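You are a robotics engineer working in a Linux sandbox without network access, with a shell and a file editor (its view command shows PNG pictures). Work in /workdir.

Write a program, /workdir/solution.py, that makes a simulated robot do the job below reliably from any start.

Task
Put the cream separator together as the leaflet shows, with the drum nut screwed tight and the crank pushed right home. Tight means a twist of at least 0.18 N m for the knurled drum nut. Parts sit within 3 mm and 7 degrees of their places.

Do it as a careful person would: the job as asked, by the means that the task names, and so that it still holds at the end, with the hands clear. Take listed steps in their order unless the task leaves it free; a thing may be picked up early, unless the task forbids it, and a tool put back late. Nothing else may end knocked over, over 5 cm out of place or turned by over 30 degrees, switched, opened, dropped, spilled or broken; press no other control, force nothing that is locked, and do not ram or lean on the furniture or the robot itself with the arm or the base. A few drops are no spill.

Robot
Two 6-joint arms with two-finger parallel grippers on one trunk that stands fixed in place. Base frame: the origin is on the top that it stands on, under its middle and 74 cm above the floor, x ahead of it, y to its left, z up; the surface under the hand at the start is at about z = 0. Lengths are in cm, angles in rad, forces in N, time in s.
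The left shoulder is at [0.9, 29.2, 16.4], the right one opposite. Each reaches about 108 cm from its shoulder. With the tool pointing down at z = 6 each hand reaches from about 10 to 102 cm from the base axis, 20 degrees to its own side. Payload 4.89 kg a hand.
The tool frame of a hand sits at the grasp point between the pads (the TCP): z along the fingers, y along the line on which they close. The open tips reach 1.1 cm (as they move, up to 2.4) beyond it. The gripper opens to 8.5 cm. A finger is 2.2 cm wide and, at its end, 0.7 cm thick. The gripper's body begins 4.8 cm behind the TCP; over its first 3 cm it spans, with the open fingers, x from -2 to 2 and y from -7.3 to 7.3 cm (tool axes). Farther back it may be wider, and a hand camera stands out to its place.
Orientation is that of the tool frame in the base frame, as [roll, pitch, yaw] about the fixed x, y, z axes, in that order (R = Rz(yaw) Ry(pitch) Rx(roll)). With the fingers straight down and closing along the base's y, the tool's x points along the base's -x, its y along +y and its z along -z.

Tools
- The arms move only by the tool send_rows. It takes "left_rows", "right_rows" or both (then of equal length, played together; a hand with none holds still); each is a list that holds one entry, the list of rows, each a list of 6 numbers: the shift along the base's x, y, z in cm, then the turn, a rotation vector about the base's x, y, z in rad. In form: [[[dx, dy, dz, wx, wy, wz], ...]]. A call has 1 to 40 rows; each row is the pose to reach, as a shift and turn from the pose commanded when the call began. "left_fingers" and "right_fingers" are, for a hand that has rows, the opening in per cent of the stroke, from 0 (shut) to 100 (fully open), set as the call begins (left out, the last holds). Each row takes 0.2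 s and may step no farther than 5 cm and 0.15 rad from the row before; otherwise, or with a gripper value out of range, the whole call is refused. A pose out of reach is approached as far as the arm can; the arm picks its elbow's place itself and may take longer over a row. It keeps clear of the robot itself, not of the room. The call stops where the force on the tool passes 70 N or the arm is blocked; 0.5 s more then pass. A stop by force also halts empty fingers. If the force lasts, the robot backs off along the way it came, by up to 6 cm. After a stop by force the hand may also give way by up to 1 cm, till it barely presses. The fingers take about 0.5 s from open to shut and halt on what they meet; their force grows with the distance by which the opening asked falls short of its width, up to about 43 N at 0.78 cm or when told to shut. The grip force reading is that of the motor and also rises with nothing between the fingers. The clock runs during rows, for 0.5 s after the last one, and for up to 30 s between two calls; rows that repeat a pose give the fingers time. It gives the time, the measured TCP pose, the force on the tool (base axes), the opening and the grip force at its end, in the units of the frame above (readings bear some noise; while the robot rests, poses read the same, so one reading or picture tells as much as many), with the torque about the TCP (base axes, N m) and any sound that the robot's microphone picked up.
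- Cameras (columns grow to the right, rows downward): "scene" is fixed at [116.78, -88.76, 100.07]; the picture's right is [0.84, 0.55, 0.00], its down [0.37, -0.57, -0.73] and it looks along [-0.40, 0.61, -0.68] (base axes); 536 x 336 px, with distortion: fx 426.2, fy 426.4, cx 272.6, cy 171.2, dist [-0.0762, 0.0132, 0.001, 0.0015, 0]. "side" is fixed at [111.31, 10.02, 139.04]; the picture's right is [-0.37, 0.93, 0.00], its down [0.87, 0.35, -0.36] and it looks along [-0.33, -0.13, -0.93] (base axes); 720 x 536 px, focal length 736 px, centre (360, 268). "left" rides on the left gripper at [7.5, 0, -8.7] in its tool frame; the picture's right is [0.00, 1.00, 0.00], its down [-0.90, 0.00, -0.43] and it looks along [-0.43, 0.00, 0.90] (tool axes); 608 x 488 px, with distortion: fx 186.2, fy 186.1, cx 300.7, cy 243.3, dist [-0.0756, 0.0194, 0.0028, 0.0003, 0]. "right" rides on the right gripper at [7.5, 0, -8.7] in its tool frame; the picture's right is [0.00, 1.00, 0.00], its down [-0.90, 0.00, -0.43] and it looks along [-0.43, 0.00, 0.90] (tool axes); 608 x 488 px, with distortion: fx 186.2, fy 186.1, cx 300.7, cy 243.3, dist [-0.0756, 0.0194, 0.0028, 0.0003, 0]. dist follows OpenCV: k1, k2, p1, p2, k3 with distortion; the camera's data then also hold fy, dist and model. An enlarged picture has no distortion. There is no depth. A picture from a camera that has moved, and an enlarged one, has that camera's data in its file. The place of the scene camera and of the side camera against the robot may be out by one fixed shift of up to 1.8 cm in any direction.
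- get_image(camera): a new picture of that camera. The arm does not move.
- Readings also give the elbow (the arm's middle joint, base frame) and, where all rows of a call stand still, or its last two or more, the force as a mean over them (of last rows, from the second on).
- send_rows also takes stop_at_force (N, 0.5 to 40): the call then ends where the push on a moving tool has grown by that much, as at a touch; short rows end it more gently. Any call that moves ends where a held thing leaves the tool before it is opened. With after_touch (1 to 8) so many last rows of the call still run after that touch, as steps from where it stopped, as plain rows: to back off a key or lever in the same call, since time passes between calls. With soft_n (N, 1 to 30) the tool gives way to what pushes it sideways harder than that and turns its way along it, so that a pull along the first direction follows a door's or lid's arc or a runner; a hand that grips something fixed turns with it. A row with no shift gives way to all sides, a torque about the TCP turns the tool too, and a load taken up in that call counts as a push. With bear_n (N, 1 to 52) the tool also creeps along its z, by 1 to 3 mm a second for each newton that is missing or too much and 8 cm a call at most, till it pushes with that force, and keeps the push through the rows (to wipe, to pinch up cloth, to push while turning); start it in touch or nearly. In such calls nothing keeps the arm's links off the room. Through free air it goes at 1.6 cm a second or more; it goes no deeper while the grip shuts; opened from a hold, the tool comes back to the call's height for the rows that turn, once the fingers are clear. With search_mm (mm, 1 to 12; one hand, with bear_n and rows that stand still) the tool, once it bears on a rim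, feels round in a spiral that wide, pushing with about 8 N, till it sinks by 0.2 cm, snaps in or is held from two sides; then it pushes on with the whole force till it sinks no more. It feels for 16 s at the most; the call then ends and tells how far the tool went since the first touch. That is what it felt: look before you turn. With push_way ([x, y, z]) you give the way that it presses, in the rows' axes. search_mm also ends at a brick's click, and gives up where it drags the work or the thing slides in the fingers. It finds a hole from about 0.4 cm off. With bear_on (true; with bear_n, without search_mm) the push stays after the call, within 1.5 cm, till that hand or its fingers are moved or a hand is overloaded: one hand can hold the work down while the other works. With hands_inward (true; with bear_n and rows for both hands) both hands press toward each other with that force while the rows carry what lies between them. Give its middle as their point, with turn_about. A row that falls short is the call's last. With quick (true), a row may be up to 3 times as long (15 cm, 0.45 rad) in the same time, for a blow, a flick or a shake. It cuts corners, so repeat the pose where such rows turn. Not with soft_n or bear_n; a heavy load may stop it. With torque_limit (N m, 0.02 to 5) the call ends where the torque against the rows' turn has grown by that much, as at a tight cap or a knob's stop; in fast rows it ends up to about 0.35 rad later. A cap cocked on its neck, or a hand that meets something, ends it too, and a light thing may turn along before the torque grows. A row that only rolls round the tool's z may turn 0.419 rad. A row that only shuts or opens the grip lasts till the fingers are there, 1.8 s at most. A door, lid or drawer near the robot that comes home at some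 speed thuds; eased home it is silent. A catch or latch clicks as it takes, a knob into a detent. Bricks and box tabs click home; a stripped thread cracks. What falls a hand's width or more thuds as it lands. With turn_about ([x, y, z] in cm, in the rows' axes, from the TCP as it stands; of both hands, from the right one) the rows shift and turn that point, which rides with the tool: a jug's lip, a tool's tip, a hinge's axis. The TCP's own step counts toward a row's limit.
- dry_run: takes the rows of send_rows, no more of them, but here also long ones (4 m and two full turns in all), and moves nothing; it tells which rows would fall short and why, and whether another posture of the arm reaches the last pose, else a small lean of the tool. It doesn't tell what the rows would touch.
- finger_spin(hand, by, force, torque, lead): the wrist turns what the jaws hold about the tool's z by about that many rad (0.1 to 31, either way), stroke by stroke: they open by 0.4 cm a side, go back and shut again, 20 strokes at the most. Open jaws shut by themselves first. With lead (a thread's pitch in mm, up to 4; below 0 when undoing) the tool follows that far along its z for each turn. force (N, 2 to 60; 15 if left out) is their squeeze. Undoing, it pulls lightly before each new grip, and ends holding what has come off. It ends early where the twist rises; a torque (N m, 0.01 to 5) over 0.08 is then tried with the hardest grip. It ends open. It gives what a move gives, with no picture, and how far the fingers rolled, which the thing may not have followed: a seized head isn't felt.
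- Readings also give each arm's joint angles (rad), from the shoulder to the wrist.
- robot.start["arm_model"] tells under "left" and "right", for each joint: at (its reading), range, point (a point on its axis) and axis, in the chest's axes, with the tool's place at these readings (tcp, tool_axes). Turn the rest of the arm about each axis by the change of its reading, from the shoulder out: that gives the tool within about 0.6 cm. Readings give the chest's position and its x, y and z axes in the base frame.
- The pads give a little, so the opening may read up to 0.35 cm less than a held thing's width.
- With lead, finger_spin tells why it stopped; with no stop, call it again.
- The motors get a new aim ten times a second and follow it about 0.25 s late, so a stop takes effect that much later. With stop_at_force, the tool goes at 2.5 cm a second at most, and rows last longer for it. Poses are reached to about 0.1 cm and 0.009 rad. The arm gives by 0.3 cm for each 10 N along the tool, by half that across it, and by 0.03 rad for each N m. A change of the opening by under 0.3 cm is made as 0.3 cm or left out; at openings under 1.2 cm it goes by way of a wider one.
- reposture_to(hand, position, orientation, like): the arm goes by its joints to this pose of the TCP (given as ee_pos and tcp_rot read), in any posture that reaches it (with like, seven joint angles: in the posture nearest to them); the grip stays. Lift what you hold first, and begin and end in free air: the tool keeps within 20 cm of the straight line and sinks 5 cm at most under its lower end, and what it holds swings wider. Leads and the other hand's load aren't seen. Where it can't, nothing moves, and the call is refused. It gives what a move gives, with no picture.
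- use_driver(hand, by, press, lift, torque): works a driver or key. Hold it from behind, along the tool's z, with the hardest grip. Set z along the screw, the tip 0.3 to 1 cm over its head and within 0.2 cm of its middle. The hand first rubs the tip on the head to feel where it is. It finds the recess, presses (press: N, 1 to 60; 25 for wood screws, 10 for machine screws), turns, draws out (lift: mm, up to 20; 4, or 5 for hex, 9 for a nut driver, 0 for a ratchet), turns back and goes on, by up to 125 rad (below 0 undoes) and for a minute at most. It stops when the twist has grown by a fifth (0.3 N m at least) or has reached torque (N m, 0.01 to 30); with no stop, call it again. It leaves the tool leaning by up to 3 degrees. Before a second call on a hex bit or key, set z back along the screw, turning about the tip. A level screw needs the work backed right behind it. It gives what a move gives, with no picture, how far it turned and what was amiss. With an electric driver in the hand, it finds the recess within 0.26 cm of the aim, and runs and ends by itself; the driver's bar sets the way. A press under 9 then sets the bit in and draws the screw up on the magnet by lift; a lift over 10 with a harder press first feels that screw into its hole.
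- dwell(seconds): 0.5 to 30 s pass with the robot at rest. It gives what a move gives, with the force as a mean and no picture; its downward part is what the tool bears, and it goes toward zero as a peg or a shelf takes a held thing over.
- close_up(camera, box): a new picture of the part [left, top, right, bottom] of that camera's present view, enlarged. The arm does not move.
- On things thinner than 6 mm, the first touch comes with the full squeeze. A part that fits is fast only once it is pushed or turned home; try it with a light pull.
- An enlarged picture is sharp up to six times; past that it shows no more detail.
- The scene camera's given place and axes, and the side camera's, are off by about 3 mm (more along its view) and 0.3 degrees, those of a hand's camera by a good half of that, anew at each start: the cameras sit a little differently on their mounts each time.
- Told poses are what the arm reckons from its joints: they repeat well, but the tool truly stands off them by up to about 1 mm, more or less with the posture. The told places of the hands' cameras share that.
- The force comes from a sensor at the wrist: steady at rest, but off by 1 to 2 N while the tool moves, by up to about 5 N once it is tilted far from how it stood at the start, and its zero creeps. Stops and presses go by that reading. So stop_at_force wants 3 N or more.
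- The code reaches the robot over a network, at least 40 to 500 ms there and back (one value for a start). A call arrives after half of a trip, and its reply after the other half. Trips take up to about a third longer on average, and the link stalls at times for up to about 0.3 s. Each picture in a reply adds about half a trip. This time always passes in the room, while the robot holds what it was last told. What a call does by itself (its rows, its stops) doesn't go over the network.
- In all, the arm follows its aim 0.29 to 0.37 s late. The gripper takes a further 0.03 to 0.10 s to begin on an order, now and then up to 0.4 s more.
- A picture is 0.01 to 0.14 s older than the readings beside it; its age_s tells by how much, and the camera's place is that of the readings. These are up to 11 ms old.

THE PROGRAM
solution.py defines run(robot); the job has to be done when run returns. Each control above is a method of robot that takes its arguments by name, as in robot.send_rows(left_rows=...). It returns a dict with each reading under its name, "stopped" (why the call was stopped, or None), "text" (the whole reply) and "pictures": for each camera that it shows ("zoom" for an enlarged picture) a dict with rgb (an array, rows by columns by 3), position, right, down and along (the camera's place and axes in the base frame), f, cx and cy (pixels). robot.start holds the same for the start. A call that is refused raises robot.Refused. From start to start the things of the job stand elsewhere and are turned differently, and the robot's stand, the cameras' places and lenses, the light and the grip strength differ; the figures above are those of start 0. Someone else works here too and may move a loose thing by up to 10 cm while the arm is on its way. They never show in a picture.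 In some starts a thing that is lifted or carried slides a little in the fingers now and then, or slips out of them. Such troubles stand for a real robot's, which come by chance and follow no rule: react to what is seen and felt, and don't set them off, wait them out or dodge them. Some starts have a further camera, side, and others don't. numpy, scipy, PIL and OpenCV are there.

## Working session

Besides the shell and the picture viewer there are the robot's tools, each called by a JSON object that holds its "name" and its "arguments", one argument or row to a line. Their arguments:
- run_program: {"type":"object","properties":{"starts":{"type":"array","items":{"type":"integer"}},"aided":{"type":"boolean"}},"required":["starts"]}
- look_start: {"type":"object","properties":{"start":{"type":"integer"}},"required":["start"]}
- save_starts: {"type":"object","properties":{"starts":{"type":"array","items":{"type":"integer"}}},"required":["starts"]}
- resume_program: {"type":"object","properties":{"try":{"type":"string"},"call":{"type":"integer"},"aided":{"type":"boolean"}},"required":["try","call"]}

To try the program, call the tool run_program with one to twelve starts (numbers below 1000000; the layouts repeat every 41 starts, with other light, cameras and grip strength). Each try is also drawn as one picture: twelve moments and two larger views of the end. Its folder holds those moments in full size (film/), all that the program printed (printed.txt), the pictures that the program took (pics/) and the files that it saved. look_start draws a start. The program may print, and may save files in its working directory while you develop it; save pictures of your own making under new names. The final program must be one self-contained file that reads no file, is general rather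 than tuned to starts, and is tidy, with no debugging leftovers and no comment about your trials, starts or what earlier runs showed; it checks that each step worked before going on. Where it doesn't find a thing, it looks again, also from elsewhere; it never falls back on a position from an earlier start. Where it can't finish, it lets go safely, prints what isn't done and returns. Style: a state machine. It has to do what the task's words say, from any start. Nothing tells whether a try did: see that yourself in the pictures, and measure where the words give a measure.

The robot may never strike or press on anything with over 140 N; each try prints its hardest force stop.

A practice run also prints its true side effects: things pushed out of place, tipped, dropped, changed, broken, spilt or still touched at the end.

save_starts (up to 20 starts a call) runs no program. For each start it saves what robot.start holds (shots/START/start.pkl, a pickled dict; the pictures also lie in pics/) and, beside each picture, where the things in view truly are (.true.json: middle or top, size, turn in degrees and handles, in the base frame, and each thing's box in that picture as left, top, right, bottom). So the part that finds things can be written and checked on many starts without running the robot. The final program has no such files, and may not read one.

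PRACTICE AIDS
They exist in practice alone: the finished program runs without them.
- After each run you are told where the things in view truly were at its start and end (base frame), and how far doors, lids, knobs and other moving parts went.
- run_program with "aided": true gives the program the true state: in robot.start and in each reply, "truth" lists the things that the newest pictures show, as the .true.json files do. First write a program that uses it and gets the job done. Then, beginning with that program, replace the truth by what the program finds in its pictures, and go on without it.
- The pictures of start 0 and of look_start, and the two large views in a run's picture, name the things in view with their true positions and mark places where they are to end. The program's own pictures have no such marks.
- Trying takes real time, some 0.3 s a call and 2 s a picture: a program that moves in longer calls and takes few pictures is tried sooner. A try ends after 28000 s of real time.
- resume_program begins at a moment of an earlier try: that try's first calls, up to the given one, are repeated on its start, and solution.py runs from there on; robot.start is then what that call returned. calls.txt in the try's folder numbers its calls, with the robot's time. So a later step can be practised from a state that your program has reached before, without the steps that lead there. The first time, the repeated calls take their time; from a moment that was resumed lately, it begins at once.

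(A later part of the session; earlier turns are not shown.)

```bash
cd /workdir; ls -la dev; wc -l dev/*.py; cat dev/mk.sh
```

```text
total 416
drwxr-xr-x 2 agent agent   4096 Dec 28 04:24 .
drwxr-xr-x 9 agent agent   4096 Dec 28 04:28 ..
-rw-r--r-- 1 agent agent 100023 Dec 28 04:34 _all.py
-rw-r--r-- 1 agent agent  10545 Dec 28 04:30 a_geom.py
-rw-r--r-- 1 agent agent   5984 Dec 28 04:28 b_parts.py
-rw-r--r-- 1 agent agent   7347 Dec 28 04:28 b_table.py
-rw-r--r-- 1 agent agent   7864 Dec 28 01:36 c_vis.py
-rw-r--r-- 1 agent agent   3334 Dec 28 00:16 d_arm.py
-rw-r--r-- 1 agent agent    700 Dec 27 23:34 e1.py
-rw-r--r-- 1 agent agent   1774 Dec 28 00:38 e10.py
-rw-r--r-- 1 agent agent   1895 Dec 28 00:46 e11.py
-rw-r--r-- 1 agent agent    879 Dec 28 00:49 e12.py
-rw-r--r-- 1 agent agent    860 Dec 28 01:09 e13.py
-rw-r--r-- 1 agent agent    825 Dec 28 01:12 e14.py
-rw-r--r-- 1 agent agent   2275 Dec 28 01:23 e15.py
-rw-r--r-- 1 agent agent    483 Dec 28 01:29 e16.py
-rw-r--r-- 1 agent agent    949 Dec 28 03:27 e17.py
-rw-r--r-- 1 agent agent   1892 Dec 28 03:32 e18.py
-rw-r--r-- 1 agent agent    666 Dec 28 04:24 e19.py
-rw-r--r-- 1 agent agent   1010 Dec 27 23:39 e2.py
-rw-r--r-- 1 agent agent   1802 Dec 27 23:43 e3.py
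-rw-r--r-- 1 agent agent   2709 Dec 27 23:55 e4.py
-rw-r--r-- 1 agent agent   1050 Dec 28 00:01 e5.py
-rw-r--r-- 1 agent agent    575 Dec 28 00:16 e6.py
-rw-r--r-- 1 agent agent   2812 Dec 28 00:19 e7.py
-rw-r--r-- 1 agent agent    818 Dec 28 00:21 e8.py
-rw-r--r-- 1 agent agent    738 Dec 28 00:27 e9.py
-rw-r--r-- 1 agent agent   7281 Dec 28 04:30 e_hand.py
-rw-r--r-- 1 agent agent    328 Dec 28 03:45 ed.py
-rw-r--r-- 1 agent agent  13711 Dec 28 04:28 f_find.py
-rw-r--r-- 1 agent agent   1149 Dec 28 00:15 g_leaf.py
-rw-r--r-- 1 agent agent   3315 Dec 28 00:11 g_more.py
-rw-r--r-- 1 agent agent   4850 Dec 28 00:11 g_parts.py
-rw-r--r-- 1 agent agent  16198 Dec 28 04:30 g_plan.py
-rw-r--r-- 1 agent agent    878 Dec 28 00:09 g_stand.py
-rw-r--r-- 1 agent agent   3320 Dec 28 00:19 geofit.py
-rw-r--r-- 1 agent agent  27751 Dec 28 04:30 h_job.py
-rwxr-xr-x 1 agent agent    370 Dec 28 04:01 lg.sh
-rw-r--r-- 1 agent agent   3758 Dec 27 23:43 lib0.py
-rwxr-xr-x 1 agent agent    341 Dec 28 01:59 mk.sh
-rw-r--r-- 1 agent agent    716 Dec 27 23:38 ortho.py
-rw-r--r-- 1 agent agent    770 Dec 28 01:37 t1.py
-rw-r--r-- 1 agent agent    884 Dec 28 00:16 t_arm.py
-rw-r--r-- 1 agent agent   1735 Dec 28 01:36 t_det.py
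-rw-r--r-- 1 agent agent   1600 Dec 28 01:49 t_det2.py
-rw-r--r-- 1 agent agent    812 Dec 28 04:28 t_fix.py
-rw-r--r-- 1 agent agent    596 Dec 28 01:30 t_mos.py
-rw-r--r-- 1 agent agent    993 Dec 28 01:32 t_mos2.py
-rw-r--r-- 1 agent agent   4028 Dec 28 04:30 t_plan.py
-rw-r--r-- 1 agent agent    560 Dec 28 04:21 t_rep.py
-rw-r--r-- 1 agent agent   1023 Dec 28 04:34 t_seat.py
-rw-r--r-- 1 agent agent    616 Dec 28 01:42 t_stat.py
-rw-r--r-- 1 agent agent   1267 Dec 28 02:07 t_v.py
-rw-r--r-- 1 agent agent   2300 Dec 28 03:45 t_why.py
-rw-r--r-- 1 agent agent   2203 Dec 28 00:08 ut.py
-rw-r--r-- 1 agent agent   4204 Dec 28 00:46 x_lib.py
-rw-r--r-- 1 agent agent      8 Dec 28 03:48 y_k.py
-rw-r--r-- 1 agent agent    689 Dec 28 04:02 y_seat.py
-rw-r--r-- 1 agent agent    102 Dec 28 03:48 y_skip.py
-rw-r--r-- 1 agent agent   3689 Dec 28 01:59 z_dev.py
  1987 dev/_all.py
   267 dev/a_geom.py
    99 dev/b_parts.py
   132 dev/b_table.py
   156 dev/c_vis.py
    62 dev/d_arm.py
    14 dev/e1.py
    33 dev/e10.py
    19 dev/e11.py
    13 dev/e12.py
    14 dev/e13.py
    12 dev/e14.py
    28 dev/e15.py
    10 dev/e16.py
    19 dev/e17.py
    34 dev/e18.py
    12 dev/e19.py
    21 dev/e2.py
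    25 dev/e3.py
    43 dev/e4.py
    19 dev/e5.py
     8 dev/e6.py
    41 dev/e7.py
    11 dev/e8.py
    13 dev/e9.py
   168 dev/e_hand.py
     4 dev/ed.py
   249 dev/f_find.py
    15 dev/g_leaf.py
    37 dev/g_more.py
    48 dev/g_parts.py
   310 dev/g_plan.py
    13 dev/g_stand.py
    51 dev/geofit.py
   536 dev/h_job.py
    67 dev/lib0.py
    15 dev/ortho.py
    11 dev/t1.py
    13 dev/t_arm.py
    31 dev/t_det.py
    25 dev/t_det2.py
    13 dev/t_fix.py
    11 dev/t_mos.py
    15 dev/t_mos2.py
    63 dev/t_plan.py
    11 dev/t_rep.py
    19 dev/t_seat.py
    14 dev/t_stat.py
    24 dev/t_v.py
    31 dev/t_why.py
    42 dev/ut.py
    74 dev/x_lib.py
     1 dev/y_k.py
    18 dev/y_seat.py
     5 dev/y_skip.py
    48 dev/z_dev.py
  5074 total
#!/bin/bash
# ./mk.sh [extra dev files]; no extras = the final program
cd /workdir/dev; cat a_geom.py b_parts.py b_table.py c_vis.py f_find.py d_arm.py e_hand.py g_plan.py h_job.py "$@" > /workdir/solution.py
python3 -m pyflakes /workdir/solution.py 2>/dev/null | head; python3 -c "import ast;ast.parse(open('/workdir/solution.py').read())"
```

```bash
cd /workdir/dev; cat a_geom.py b_parts.py b_table.py
```

```text
"""Puts the cream separator together as its leaflet shows.

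Lengths are in cm, angles in rad, forces in N, all in the robot's base frame.
"""
import copy
import enum
import functools
import heapq
import itertools

import cv2
import numpy as np
from scipy.spatial import ConvexHull, cKDTree
from scipy.spatial.transform import Rotation

# ---------------------------------------------------------------- geometry

X, Y, Z = np.eye(3)
DOWN = np.diag([-1.0, 1.0, -1.0])  # the tool's axes with the fingers straight down


def unit(v):
    v = np.asarray(v, float)
    return v / np.maximum(np.linalg.norm(v, axis=-1, keepdims=True), 1e-12)


def wrap(angle, period=2 * np.pi):
    return (angle + period / 2) % period - period / 2


def heading(v):
    return float(np.arctan2(v[1], v[0]))


def level(angle):
    """The level unit vector with this heading."""
    return np.array([np.cos(angle), np.sin(angle), 0.0])


def turn(rotvec):
    return cv2.Rodrigues(np.asarray(rotvec, float).reshape(3, 1))[0]


def rotvec_of(R):
    return Rotation.from_matrix(R).as_rotvec()


def swing(a, b):
    """The smallest turn that takes direction a to direction b."""
    a, b = unit(a), unit(b)
    axis = np.cross(a, b)
    if np.linalg.norm(axis) < 1e-9:
        axis = np.cross(a, X if abs(a[0]) < 0.9 else Y)
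    return turn(unit(axis) * np.arctan2(np.linalg.norm(np.cross(a, b)), a @ b))


class Pose:
    """A rigid placement: position p and axes R."""

    def __init__(self, p=(0, 0, 0), R=np.eye(3)):
        self.p, self.R = np.array(p, float), np.array(R, float)

    def __matmul__(self, other):
        return Pose(self.p + self.R @ other.p, self.R @ other.R)

    def __call__(self, points):
        return np.asarray(points, float) @ self.R.T + self.p

    def inv(self):
        return Pose(-self.R.T @ self.p, self.R.T)

    def shifted(self, d):
        return Pose(self.p + d, self.R)

    def turned(self, R, about=None):
        about = self.p if about is None else np.asarray(about, float)
        return Pose(about + R @ (self.p - about), R @ self.R)

    def toward(self, other, share):
        return Pose(self.p + share * (other.p - self.p), turn(share * rotvec_of(other.R @ self.R.T)) @ self.R)

    @property
    def axis(self):
        return self.R[:, 2]

    @property
    def yaw(self):
        return heading(self.R[:, 0])

    @property
    def tilt(self):
        return float(np.arccos(np.clip(self.R[2, 2], -1, 1)))


def upright(p, yaw=0.0):
    return Pose(p, turn(Z * yaw))


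# ------------------------------------------------------------------ shapes

class Lathe:
    """A turned body. Its outline (r, z) runs with the material on its left."""

    def __init__(self, outline, place=None, plain=()):
        self.outline = o = np.array(outline, float)
        self.place = place or Pose()
        self.a, self.b = o[:-1], o[1:]
        d = unit(self.b - self.a)
        self.normal = np.c_[d[:, 1], -d[:, 0]]
        closed = np.allclose(o[0], o[-1])
        self.rims = []
        for i in range(len(o) - closed):
            before = self.normal[i - 1] if i or closed else self.normal[0]
            after = self.normal[min(i, len(d) - 1)]
            if o[i, 0] > 0 and i not in plain:
                self.rims.append((*o[i], *unit(before + after)))

    def edges(self, eye, step):
        """Points, directions and outward normals of the rims and of the contours seen from eye."""
        found = []
        for r, z, nr, nz in self.rims:
            n = int(np.clip(2 * np.pi * r / step, 16, 72))
            t = (np.arange(n) + 0.5) * 2 * np.pi / n
            c, s, one = np.cos(t), np.sin(t), np.ones(n)
            found.append(np.c_[r * c, r * s, z * one, -s, c, 0 * one, nr * c, nr * s, nz * one])
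        far, side = np.hypot(eye[0], eye[1]), heading(eye)
        for a, b, (nr, nz) in zip(self.a, self.b, self.normal):
            length = np.linalg.norm(b - a)
            cosine = (nr * a[0] + nz * (a[1] - eye[2])) / (nr * far) if nr > 0.05 and far > 1e-6 else 2
            if abs(cosine) < 1 and length > step * 0.6:
                n = int(np.clip(length / step, 1, 24))
                r, z = (a + (b - a) * ((np.arange(n) + 0.5) / n)[:, None]).T
                dr, dz = (b - a) / length
                for t in side + np.arccos(cosine) * np.array([-1, 1]):
                    c, s = np.cos(t), np.sin(t)
                    found.append(np.c_[r * c, r * s, z, np.tile([dr * c, dr * s, dz, nr * c, nr * s, nz], (n, 1))])
        return np.vstack(found) if found else np.zeros((0, 9))

    def hides(self, points, eye):
        """Whether this body lies between each point and the eye."""
        p, d = points[:, :, None], (eye - points)[:, :, None]
        (r0, z0), (r1, z1) = self.a.T, self.b.T
        flat = np.abs(z1 - z0) < 1e-6
        with np.errstate(all="ignore"):
            t = (z0 - p[:, 2]) / d[:, 2]
            r = np.hypot(p[:, 0] + t * d[:, 0], p[:, 1] + t * d[:, 1])
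            hit = flat & (t > 0) & (t < 1) & ((r - r0) * (r - r1) <= 0)
            k = (r1 - r0) / np.where(flat, 1, z1 - z0)
            m, n = r0 + k * (p[:, 2] - z0), k * d[:, 2]
            A = d[:, 0] ** 2 + d[:, 1] ** 2 - n * n
            B = p[:, 0] * d[:, 0] + p[:, 1] * d[:, 1] - m * n
            root = np.sqrt(B * B - A * (p[:, 0] ** 2 + p[:, 1] ** 2 - m * m))
            for t in ((-B - root) / A, (-B + root) / A):
                z = p[:, 2] + t * d[:, 2]
                hit |= ~flat & (t > 0) & (t < 1) & ((z - z0) * (z - z1) <= 0)
        return hit.any(axis=1)

    def distance(self, points):
        """From each point to the body's surface."""
        q = np.c_[np.hypot(points[:, 0], points[:, 1]), points[:, 2]][:, None]
        d = self.b - self.a
        share = np.clip(((q - self.a) * d).sum(2) / (d * d).sum(1), 0, 1)
        return np.linalg.norm(q - self.a - share[:, :, None] * d, axis=2).min(axis=1)

    def skin(self, step):
        """Points spread over the surface."""
        found = []
        for a, b in zip(self.a, self.b):
            for r, z in np.linspace(a, b, int(np.linalg.norm(b - a) / step) + 2)[:-1]:
                t = np.linspace(0, 2 * np.pi, max(int(2 * np.pi * r / step), 6), endpoint=False)
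                found.append(np.c_[r * np.cos(t), r * np.sin(t), np.full(len(t), z)])
        return np.vstack(found)


class Block:
    """A box between two corners. trim shortens the edges where the real corners are rounded."""

    def __init__(self, low, high, place=None, trim=0.0):
        self.low, self.high = np.minimum(low, high).astype(float), np.maximum(low, high).astype(float)
        self.place, self.trim = place or Pose(), trim

    def edges(self, eye, step):
        found = [np.zeros((0, 9))]
        for k in range(3):
            i, j = (k + 1) % 3, (k + 2) % 3
            length = self.high[k] - self.low[k] - 2 * self.trim
            if length <= 0:
                continue
            n = int(np.clip(length / step, 2, 30))
            for si, sj in ((-1, -1), (-1, 1), (1, -1), (1, 1)):
                e = np.zeros((n, 9))
                e[:, k] = self.low[k] + self.trim + length * (np.arange(n) + 0.5) / n
                e[:, i] = self.high[i] if si > 0 else self.low[i]
                e[:, j] = self.high[j] if sj > 0 else self.low[j]
                e[:, [3 + k, 6 + i, 6 + j]] = 1, si * 0.7, sj * 0.7
                found.append(e)
        return np.vstack(found)

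    def hides(self, points, eye):
        with np.errstate(all="ignore"):
            t0, t1 = (self.low - points) / (eye - points), (self.high - points) / (eye - points)
        near, far = np.minimum(t0, t1).max(axis=1), np.maximum(t0, t1).min(axis=1)
        return (near < far) & (far > 0) & (near < 1)

    def distance(self, points):
        return np.linalg.norm(np.maximum(np.maximum(self.low - points, points - self.high), 0), axis=1)

    def skin(self, step):
        axes = [np.linspace(a, b, int((b - a) / step) + 2) for a, b in zip(self.low, self.high)]
        points = np.stack(np.meshgrid(*axes), -1).reshape(-1, 3)
        return points[((points == self.low) | (points == self.high)).any(axis=1)]


class Balls:
    """Spheres that may hide other things."""

    def __init__(self, middles, radii):
        self.middles, self.radii = middles, radii

    def hides(self, pose, points, eye):
        sight, gap = unit(eye - points)[:, None], pose(self.middles) - points[:, None]
        return ((np.linalg.norm(np.cross(gap, sight), axis=2) < self.radii) & ((gap * sight).sum(axis=2) > 0)).any(axis=1)


class Shape:
    """A rigid thing made of lathes and blocks."""

    def __init__(self, *pieces):
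        self.pieces = pieces
        self.points = np.vstack([piece.place(piece.skin(0.5)) for piece in pieces])
        self.hull = self.points[ConvexHull(self.points).vertices]
        self.middle = (self.points.min(axis=0) + self.points.max(axis=0)) / 2
        self.radius = float(np.linalg.norm(self.points - self.middle, axis=1).max())

    def joined(self, other, pose):
        """This shape with another fixed to it at pose."""
        pieces = [copy.copy(piece) for piece in other.pieces]
        for piece in pieces:
            piece.place = pose @ piece.place
        return Shape(*self.pieces, *pieces)

    def hides(self, pose, points, eye):
        hidden = np.zeros(len(points), bool)
        sight, gap = unit(eye - points), pose(self.middle) - points
        near = np.linalg.norm(np.cross(gap, sight), axis=1) < self.radius + 0.1
        for piece in self.pieces if near.any() else ():
            back = (pose @ piece.place).inv()
            hidden[near] |= piece.hides(back(points[near]), back(eye))
        return hidden

    def distance(self, pose, points):
        return np.min([piece.distance((pose @ piece.place).inv()(points)) for piece in self.pieces], axis=0)

    def edges(self, pose, eye, step, others=()):
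        """Points and directions (in the thing's frame) of the edges that an eye sees."""
        points, ways, lifted = [], [], []
        for piece in self.pieces:
            e = piece.edges((pose @ piece.place).inv()(eye), step)
            points.append(piece.place(e[:, :3]))
            ways.append(e[:, 3:6] @ piece.place.R.T)
            lifted.append(pose(piece.place(e[:, :3] + 0.012 * e[:, 6:])))
        points, ways, lifted = np.vstack(points), np.vstack(ways), np.vstack(lifted)
        seen = ~self.hides(pose, lifted, eye)
        for shape, where in others:
            seen[seen] = ~shape.hides(where, lifted[seen], eye)
        return points[seen], ways[seen]


# ------------------------------------------------------------------- parts
# A part's origin is the middle of its underside, z its axis.

ALONG_X = turn(Y * np.pi / 2)


def rod(a, b, radius):
    a, b = np.array(a, float), np.array(b, float)
    length = np.linalg.norm(b - a)
    return Lathe([(0, 0), (radius, 0), (radius, length), (0, length)], Pose(a, swing(Z, b - a)), plain=(1, 2))


def link(a, b, width, thickness):
    """A flat bar between two points (y, z) of the gripper."""
    a, b = np.r_[0, a], np.r_[0, b]
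    return Block((-width / 2, -thickness / 2, -0.5), (width / 2, thickness / 2, np.linalg.norm(b - a) + 0.5),
                 Pose(a, turn(-X * np.arctan2(b[1] - a[1], b[2] - a[2]))))


def tip_reach(opening):
    """How far the finger tips stand beyond the TCP."""
    return -3.3 + float(np.sqrt(5.72 ** 2 - (opening / 2 - 0.6) ** 2))


@functools.lru_cache(maxsize=None)
def gripper_shape(opening):
    half, tip, shut = opening / 2, tip_reach(opening), 1 - opening / 8.5
    pieces = [Block((-2, -3.7, -8), (2, 3.7, -6)), Block((-2, -2.2, -6), (2, 2.2, -4.8)),
              Block((-4.5, -2, -12.5), (-2, 2, -8.3)), Block((3, -1.6, -12.5), (9.8, 1.6, -9.2)),
              Lathe([(0, -19), (4, -19), (4, -13), (3.8, -7.5), (0, -7.5)])]
    for s in (-1, 1):
        pieces += [Block((-1.1, s * half, tip - 3.75), (1.1, s * (half + 0.7), tip)),
                   Block((-0.8, s * (half + 0.7), tip - 4.4), (0.8, s * (half + 1.35), tip - 0.6)),
                   link((s * (half + 0.75), tip - 4.45), (s * (half + 2.55), tip - 5.1), 2.7, 1.1),
                   link((s * 1.32, -7.75), (s * (half + 0.75), tip - 4.45), 3.8, 1.1),
                   link((s * (half + 2.55), tip - 5.1), (s * (6.3 - 0.75 * shut), -8.7 + 2.4 * shut), 2.2, 1.2)]
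    return Shape(*pieces)


def gripper(opening):
    return gripper_shape(round(float(np.clip(opening, 0, 8.5)), 1))


SEAT_LEVEL = 5.4  # of the stand's steel plate
SHAFT_LEVEL = 7.5  # of the crank shaft
SHAFT_END = 10.9

STAND = Shape(
    Lathe([(4.6, 1.4), (4.6, 5.0), (4.65, 5.0), (4.65, SEAT_LEVEL), (3.98, SEAT_LEVEL), (3.98, 6.3), (3.82, 6.5),
           (3.68, 6.5), (3.68, SEAT_LEVEL), (0, SEAT_LEVEL)], plain=(0, 1)),
    Block((-0.5, -0.5, SEAT_LEVEL), (0.5, 0.5, 6.7)),
    Block((8.6, -0.5, SHAFT_LEVEL - 0.5), (SHAFT_END, 0.5, SHAFT_LEVEL + 0.5)),
    Lathe([(0, 5.6), (2.8, 5.9), (2.8, 8.4), (0, 8.8)], Pose((0, 0, SHAFT_LEVEL), ALONG_X)),
    Block((5.75, -1.77, 1.4), (8.45, 1.77, 5.4)),
    Block((-6.4, -6.2, 0.2), (8.8, 6.2, 1.35), trim=1.8))
DRUM = Shape(
    Lathe([(0, 1.5), (3.1, 1.5), (3.1, 1.8), (2.47, 1.8), (2.47, 2.02), (2.3, 2.2), (0.6, 2.2), (0.6, 9.62),
           (0.48, 9.8), (0, 9.8)]),
    Block((-1.27, -1.27, 0), (1.27, 1.27, 1.5)))
SEAL = Shape(Lathe([(2.54, 0), (3.05, 0), (3.05, 0.4), (2.54, 0.4), (2.54, 0)]))
DISTRIBUTOR = Shape(Lathe([(0.76, 0), (2.15, 0), (2.15, 0.08), (0.97, 1.2), (0.85, 1.2), (0.85, 4.5), (0.77, 4.6),
                           (0.64, 4.6), (0.64, 0.12), (0.76, 0)]))
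DISC = Shape(Lathe([(2.36, 0), (2.6, 0), (1.3, 1.28), (1.3, 1.42), (1.14, 1.61), (0.915, 1.61), (0.915, 1.22),
                    (1.22, 1.22), (2.36, 0)]))
BRASS_CONE = Shape(Lathe([(2.36, 0), (2.6, 0), (1.31, 1.27), (1.31, 1.42), (1.0, 1.42), (1.0, 2.2), (0.66, 2.2),
                          (0.66, 1.25), (1.22, 1.25), (2.36, 0)]))
HOOD = Shape(Lathe([(2.83, 0), (3, 0), (3, 4), (1.5, 5.5), (1.5, 6.3), (0.65, 6.3), (0.65, 6.15), (2.73, 3.9),
                    (2.73, 0.15), (2.83, 0)], plain=(7,)))
NUT = Shape(Lathe([(0.63, 0), (1.5, 0), (1.5, 1.0), (1.45, 1.1), (0.63, 1.1), (0.63, 0)], plain=(2,)))
STEEL_SPOUT = Shape(
    Lathe([(4.11, 0), (4.3, 0), (4.3, 5), (3.95, 5), (3.95, 5.6), (3.79, 5.8), (3.65, 5.8), (3.65, 5), (4.01, 4.7),
           (4.01, 0.15), (4.11, 0)], plain=(8,)),
    rod((4.2, 0, 3.5), (9.15, 0, 2.95), 0.65), rod((9.15, 0, 2.95), (10, 0, 2), 0.65))
CREAM_SPOUT = Shape(
    Lathe([(4.11, 0), (4.3, 0), (4.3, 3.55), (2.42, 4.85), (2.42, 5.92), (2.18, 5.92), (2.06, 5.77), (2.06, 4.85),
           (4.01, 3.45), (4.01, 0.15), (4.11, 0)], plain=(8,)),
    rod((4.2, 0, 2.6), (9.15, 0, 2.05), 0.68), rod((9.15, 0, 2.05), (10.1, 0, 1), 0.68))
CHAMBER = Shape(Lathe([(0, 0), (1.85, 0), (2.03, 0.3), (2.03, 0.7), (2.9, 0.7), (2.9, 3.18), (2.78, 3.3), (2.6, 3.3),
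                       (2.6, 1), (0, 1)], plain=(2,)))
FLOAT = Shape(Lathe([(0, 0), (2.05, 0), (2.2, 0.15), (2.2, 0.82), (2.05, 1.02), (0.6, 1.02), (0.6, 1.9), (0.5, 2),
                     (0, 2)]))
TANK = Shape(Lathe([(0, 0.8), (3.05, 0.8), (3.11, 0), (3.35, 0), (3.35, 0.8), (6.28, 2.73), (6.7, 6.2), (6.83, 6.4),
                    (6.67, 6.6), (6.5, 6.35), (6.08, 2.78), (3.08, 1), (0.9, 1), (0.9, 2.6), (0.62, 2.6), (0.62, 1),
                    (0, 1)], plain=(6, 8)))
STOPPER = Shape(Lathe([(0, 0), (0.33, 0), (0.5, 0.3), (0.5, 6.3)]), Block((-1.7, -0.57, 6.3), (1.7, 0.57, 7.5), trim=0.15))
# The crank's origin is the mouth of its socket; x runs out along the shaft, z from the handle to the hub.
CRANK = Shape(Block((0, -1, -1), (2.4, 1, 1)), Block((1.5, -0.55, -5.85), (2.4, 0.55, -1), trim=0.15),
              Lathe([(0, 0), (0.7, 0), (1, 0.45), (1, 3.75), (0.7, 4.2), (0, 4.2)], Pose((2.4, 0, -5), ALONG_X), plain=(2, 3)))
PEG = [(0.95, 0.8), (0.95, 2.9), (0.72, 2.9), (0.72, 3.3), (0, 3.3)]
PEDESTAL = Shape(Lathe([(2.64, 0.8), (2.64, 1.7), (2.08, 1.7), (2.08, 2.1), (0, 2.1)]))  # the seal's, at the tray's origin
HOLDER = np.array([8.4, 8.4, 0.8])  # the foot of the stopper's holder
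TRAY = Shape(
    Block((-4.25, -12.65, 0), (29.45, 21.05, 0.8)), Block((-0.42, -8.82, 0.8), (0.42, -7.98, 1.7)),
    Block(HOLDER - [1.12, 1.12, 0], HOLDER + [1.12, 1.12, 1.6]),
    *[Lathe(PEG, Pose((x, y, 0))) for x in (16.8, 25.2) for y in (-8.4, 0, 8.4, 16.8)])
MAT = Shape(Block((-16.85, -12.45, 0), (16.85, 12.45, 0.8)))
TUB = Shape(Block((-13.4, -8.1, 0), (13.4, 8.1, 8), trim=2))
LEAFLET = Shape(Block((-0.3, -21, 0.2), (0, 21, 30.2), Pose(R=turn(-Y * np.pi / 6))))


class Grip:
    """A way to hold a part: the point between the pads, and the part's width there.

    The fingers close along the x of frame (the part's own, if left out). They and the point are turned about its z
    by one of spins, and lean about the closing line to either side by one of leans. bites tell where on the pads the point may lie: how far
    from their middle line and from their ends. gap is the room left on each side when they are open, ask the
    opening that is asked to hold the part. The hand comes and goes along its fingers, unless the grip is plumb.
    """

    def __init__(self, point, width, bites, leans=(0,), spins=range(0, 180, 15), gap=0.5, ask=0.0, cost=0.0,
                 frame=Pose(), plumb=False):
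        self.point, self.width, self.frame, self.plumb = np.array(point, float), width, frame, plumb
        self.bites = sorted({(side * aside, deep) for aside, deep in bites for side in (-1, 1)})
        self.leans, self.spins = np.radians(np.union1d(leans, np.negative(leans))), np.radians(spins)
        self.open, self.ask, self.cost = min(width + 2 * gap, 8.5), ask, cost

    def way_out(self, tool):
        return Z if self.plumb else -tool.axis

    def holds(self):
        """Each pose of the tool in the part's frame, with what it costs."""
        found = []
        for spin, lean, flip, (aside, deep) in itertools.product(self.spins, self.leans, (1, -1), self.bites):
            R = turn(Z * spin) @ turn(X * lean) @ np.c_[flip * Y, flip * X, -Z]
            tool = Pose(turn(Z * spin) @ self.point - R @ [aside, 0, tip_reach(self.width) - deep], R)
            found.append((self.cost + abs(lean) + 0.4 * abs(aside), self.frame @ tool))
        return found


class Part:
    """A kind of thing: its shape and colour, how it is wont to rest, and its grips.

    tilts are its turns about its own x as it is found, rests the turns in which to put it down, best first. period
    is the turn about its axis that leaves it looking the same (0 for a turned part). A thing with a round core is
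    found by that core first.
    """

    def __init__(self, name, shape, colour="plain", grips=(), count=1, tilts=(0,), rests=(np.eye(3),), period=0.0,
                 cored=False):
        self.name, self.shape, self.colour, self.grips, self.count = name, shape, colour, grips, count
        self.tilts, self.rests, self.period = np.radians(tilts), rests, period
        self.core = Shape(shape.pieces[0]) if cored else None


FULL = 2 * np.pi
SLANTS = (15, 30, 45, 55, 65, 80, 95, 110)
LYING = turn(X * np.pi / 2)
ON_SOCKET = turn(-Y * np.arctan2(4.85, 1.5))  # the crank stands on its socket's mouth and its arm's end
CORNERS = [(0, 0.8), (0.55, 0.55), (0.8, 0.3)]

stand = Part("stand", STAND, "any", period=FULL, cored=True)
tray = Part("tray", TRAY, period=FULL)
mat = Part("mat", MAT, period=np.pi)
leaflet = Part("leaflet", LEAFLET, period=FULL)
tub = Part("tub", TUB, period=np.pi)
pedestal = Part("pedestal", PEDESTAL)
FIXTURES = [tray, mat, leaflet, tub, pedestal]

drum = Part("drum bottom", DRUM, tilts=(0, 40, 107), grips=[
    Grip((0, 0, 8.3), 1.2, [(0, 1.5)]), Grip((0, 0, 5.5), 1.2, CORNERS[:2], SLANTS, cost=0.5)])
WALL = dict(point=(2.82, 0, 0.06), width=0.5, bites=[(1.1, 0)], leans=(45,), gap=0.4, plumb=True)
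seal = Part("seal", SEAL, "red", grips=[Grip(**WALL, spins=range(0, 360, 30))])
RAISED_WALL = [Grip(**WALL, spins=(0,)), Grip(**WALL, spins=(-15, 15), cost=0.5)]
ON_RIM = [Grip((3.42, 0, 0.5), 0, [(0, 0)], spins=(0,), gap=0), Grip((0, 3.82, 0.5), 0, [(0, 0)], spins=(-90,), gap=0)]
distributor = Part("distributor", DISTRIBUTOR, grips=[
    Grip((0, 0, 3.8), 1.7, [(0, 0.8)]), Grip((0, 0, 3.0), 1.7, CORNERS, SLANTS, cost=0.5)])
disc = Part("cone disc", DISC, count=7, grips=[
    Grip((0, 0, 1.35), 2.6, [(0, 0.4)], ask=2.2),
    Grip((0, 0, 0), 5.2, CORNERS, SLANTS + (125,), ask=4.8, cost=2)])
brass_cone = Part("brass cone", BRASS_CONE, "brass", grips=[
    Grip((0, 0, 1.85), 2.0, [(0, 0.35)]),
    Grip((0, 0, 0), 5.2, CORNERS, SLANTS + (125,), ask=4.8, cost=2)])
hood = Part("hood", HOOD, grips=[
    Grip((0, 0, 5.9), 3.0, [(0, 0.35)]), Grip((0, 0, 3.0), 6.0, [(0, 0.8)], (0,) + SLANTS, cost=1)])
nut = Part("drum nut", NUT, "brass", grips=[Grip((0, 0, 0.6), 2.9, [(0, 0.35)])])
steel_spout = Part("steel spout", STEEL_SPOUT, period=FULL, cored=True, grips=[Grip((0, 0, 5.35), 7.9, [(0, 0.25)])])
cream_spout = Part("cream spout", CREAM_SPOUT, period=FULL, cored=True, grips=[Grip((0, 0, 5.45), 4.85, [(0, 0.5)])])
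chamber = Part("float chamber", CHAMBER, grips=[Grip((0, 0, 2.4), 5.8, [(0, 0.8)], (0,) + SLANTS)])
milk_float = Part("float", FLOAT, grips=[
    Grip((0, 0, 1.55), 1.2, [(0, 0.38)], gap=0.3),
    Grip((0, 0, 0.5), 4.4, CORNERS, SLANTS + (125,), cost=2)])
tank = Part("tank", TANK, grips=[Grip((0, 0, 2.0), 1.8, [(0, 0.7)])])
stopper = Part("stopper", STOPPER, "dark", tilts=(90,), rests=[LYING], period=np.pi, grips=[
    Grip((0, 0, 6.9), 3.4, [(0, 0.45), (0.75, 0.35), (0.8, 0.25)], (0,) + SLANTS, (0,), gap=0.4),
    *[Grip((0, 0, z), 1.0, [(0, 0.35), (0.8, 0.25)], SLANTS, (0,), gap=0.4, cost=0.5) for z in (2.5, 3.5, 4.5)],
    Grip((0, 0, 6.9), 1.14, [(0, 0.5)], spins=(90,), cost=0.3)])
crank = Part("crank", CRANK, "red", tilts=(90, -90), rests=[ON_SOCKET, LYING, LYING.T], period=FULL, grips=[
    Grip((0, -1.4, 0), 2.0, [(0, 0.7)], range(10, 65, 10), (90,)),
    *[Grip((1.95, 0, z), 0.9, [(0.7, 0.4), (0.4, 0.6)], (45, 55, 65), (0,), gap=0.35, cost=1) for z in (-2.3, -2.7)],
    *[Grip((0, 0, z), 2.0, CORNERS[:2], range(30, 155, 15), (0,), frame=Pose((2.4, 0, -5), ALONG_X)) for z in (2.0, 3.0)],
    Grip((1.2, 0, 0), 2.4, CORNERS[:2], range(45, 140, 15), (0,), cost=1)])
PARTS = [drum, seal, distributor, disc, brass_cone, hood, nut, steel_spout, cream_spout, chamber, milk_float, tank,
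         stopper, crank]


class Step:
    """One step of the leaflet: where a part sits in the stand's frame, and how it gets there.

    It comes along way from a distance of travel, takes hold at a distance of mouth and is let go at a distance of
    drop. It is then pressed with press, and the wrist must be free to turn clockwise by sweep.
    """

    def __init__(self, part, place, travel, mouth, yaw=0.0, way=Z, drop=0.0, press=0.0, sweep=0.0):
        self.part, self.seat = part, upright(place, np.radians(yaw))
        self.travel, self.mouth, self.way, self.drop, self.press, self.sweep = travel, mouth, way, drop, press, sweep


SHAFT_TOP = 15.6  # of the seated drum bottom


def over_shaft(part, height, **how):
    return Step(part, Z * height, SHAFT_TOP + 0.7 - height, SHAFT_TOP - height, **how)


STEPS = [
    Step(drum, Z * 5.8, 1.8, 0.9, sweep=2.0),
    over_shaft(seal, 7.6, drop=0.4),
    over_shaft(distributor, 8.0),
    *[over_shaft(disc, 8.1 + 0.5 * k) for k in range(disc.count)],
    over_shaft(brass_cone, 11.6),
    over_shaft(hood, 8.0, press=10),
    over_shaft(nut, 14.35, drop=0.9, sweep=4.0),
    Step(steel_spout, Z * 5.9, 10.5, 0.7, yaw=195, press=8),
    Step(cream_spout, Z * 11.0, 5.4, 0.7, yaw=280, press=8),
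    Step(chamber, Z * 16.1, 1.6, 0.7, press=8),
    Step(milk_float, Z * 17.1, 3.0, 2.3),
    Step(tank, Z * 18.6, 1.8, 0.8, press=8),
    Step(stopper, Z * 19.6, 2.6, 1.6, press=5),
    Step(crank, (8.8, 0, SHAFT_LEVEL), 3.0, 2.1, way=X, drop=1.2)]
```

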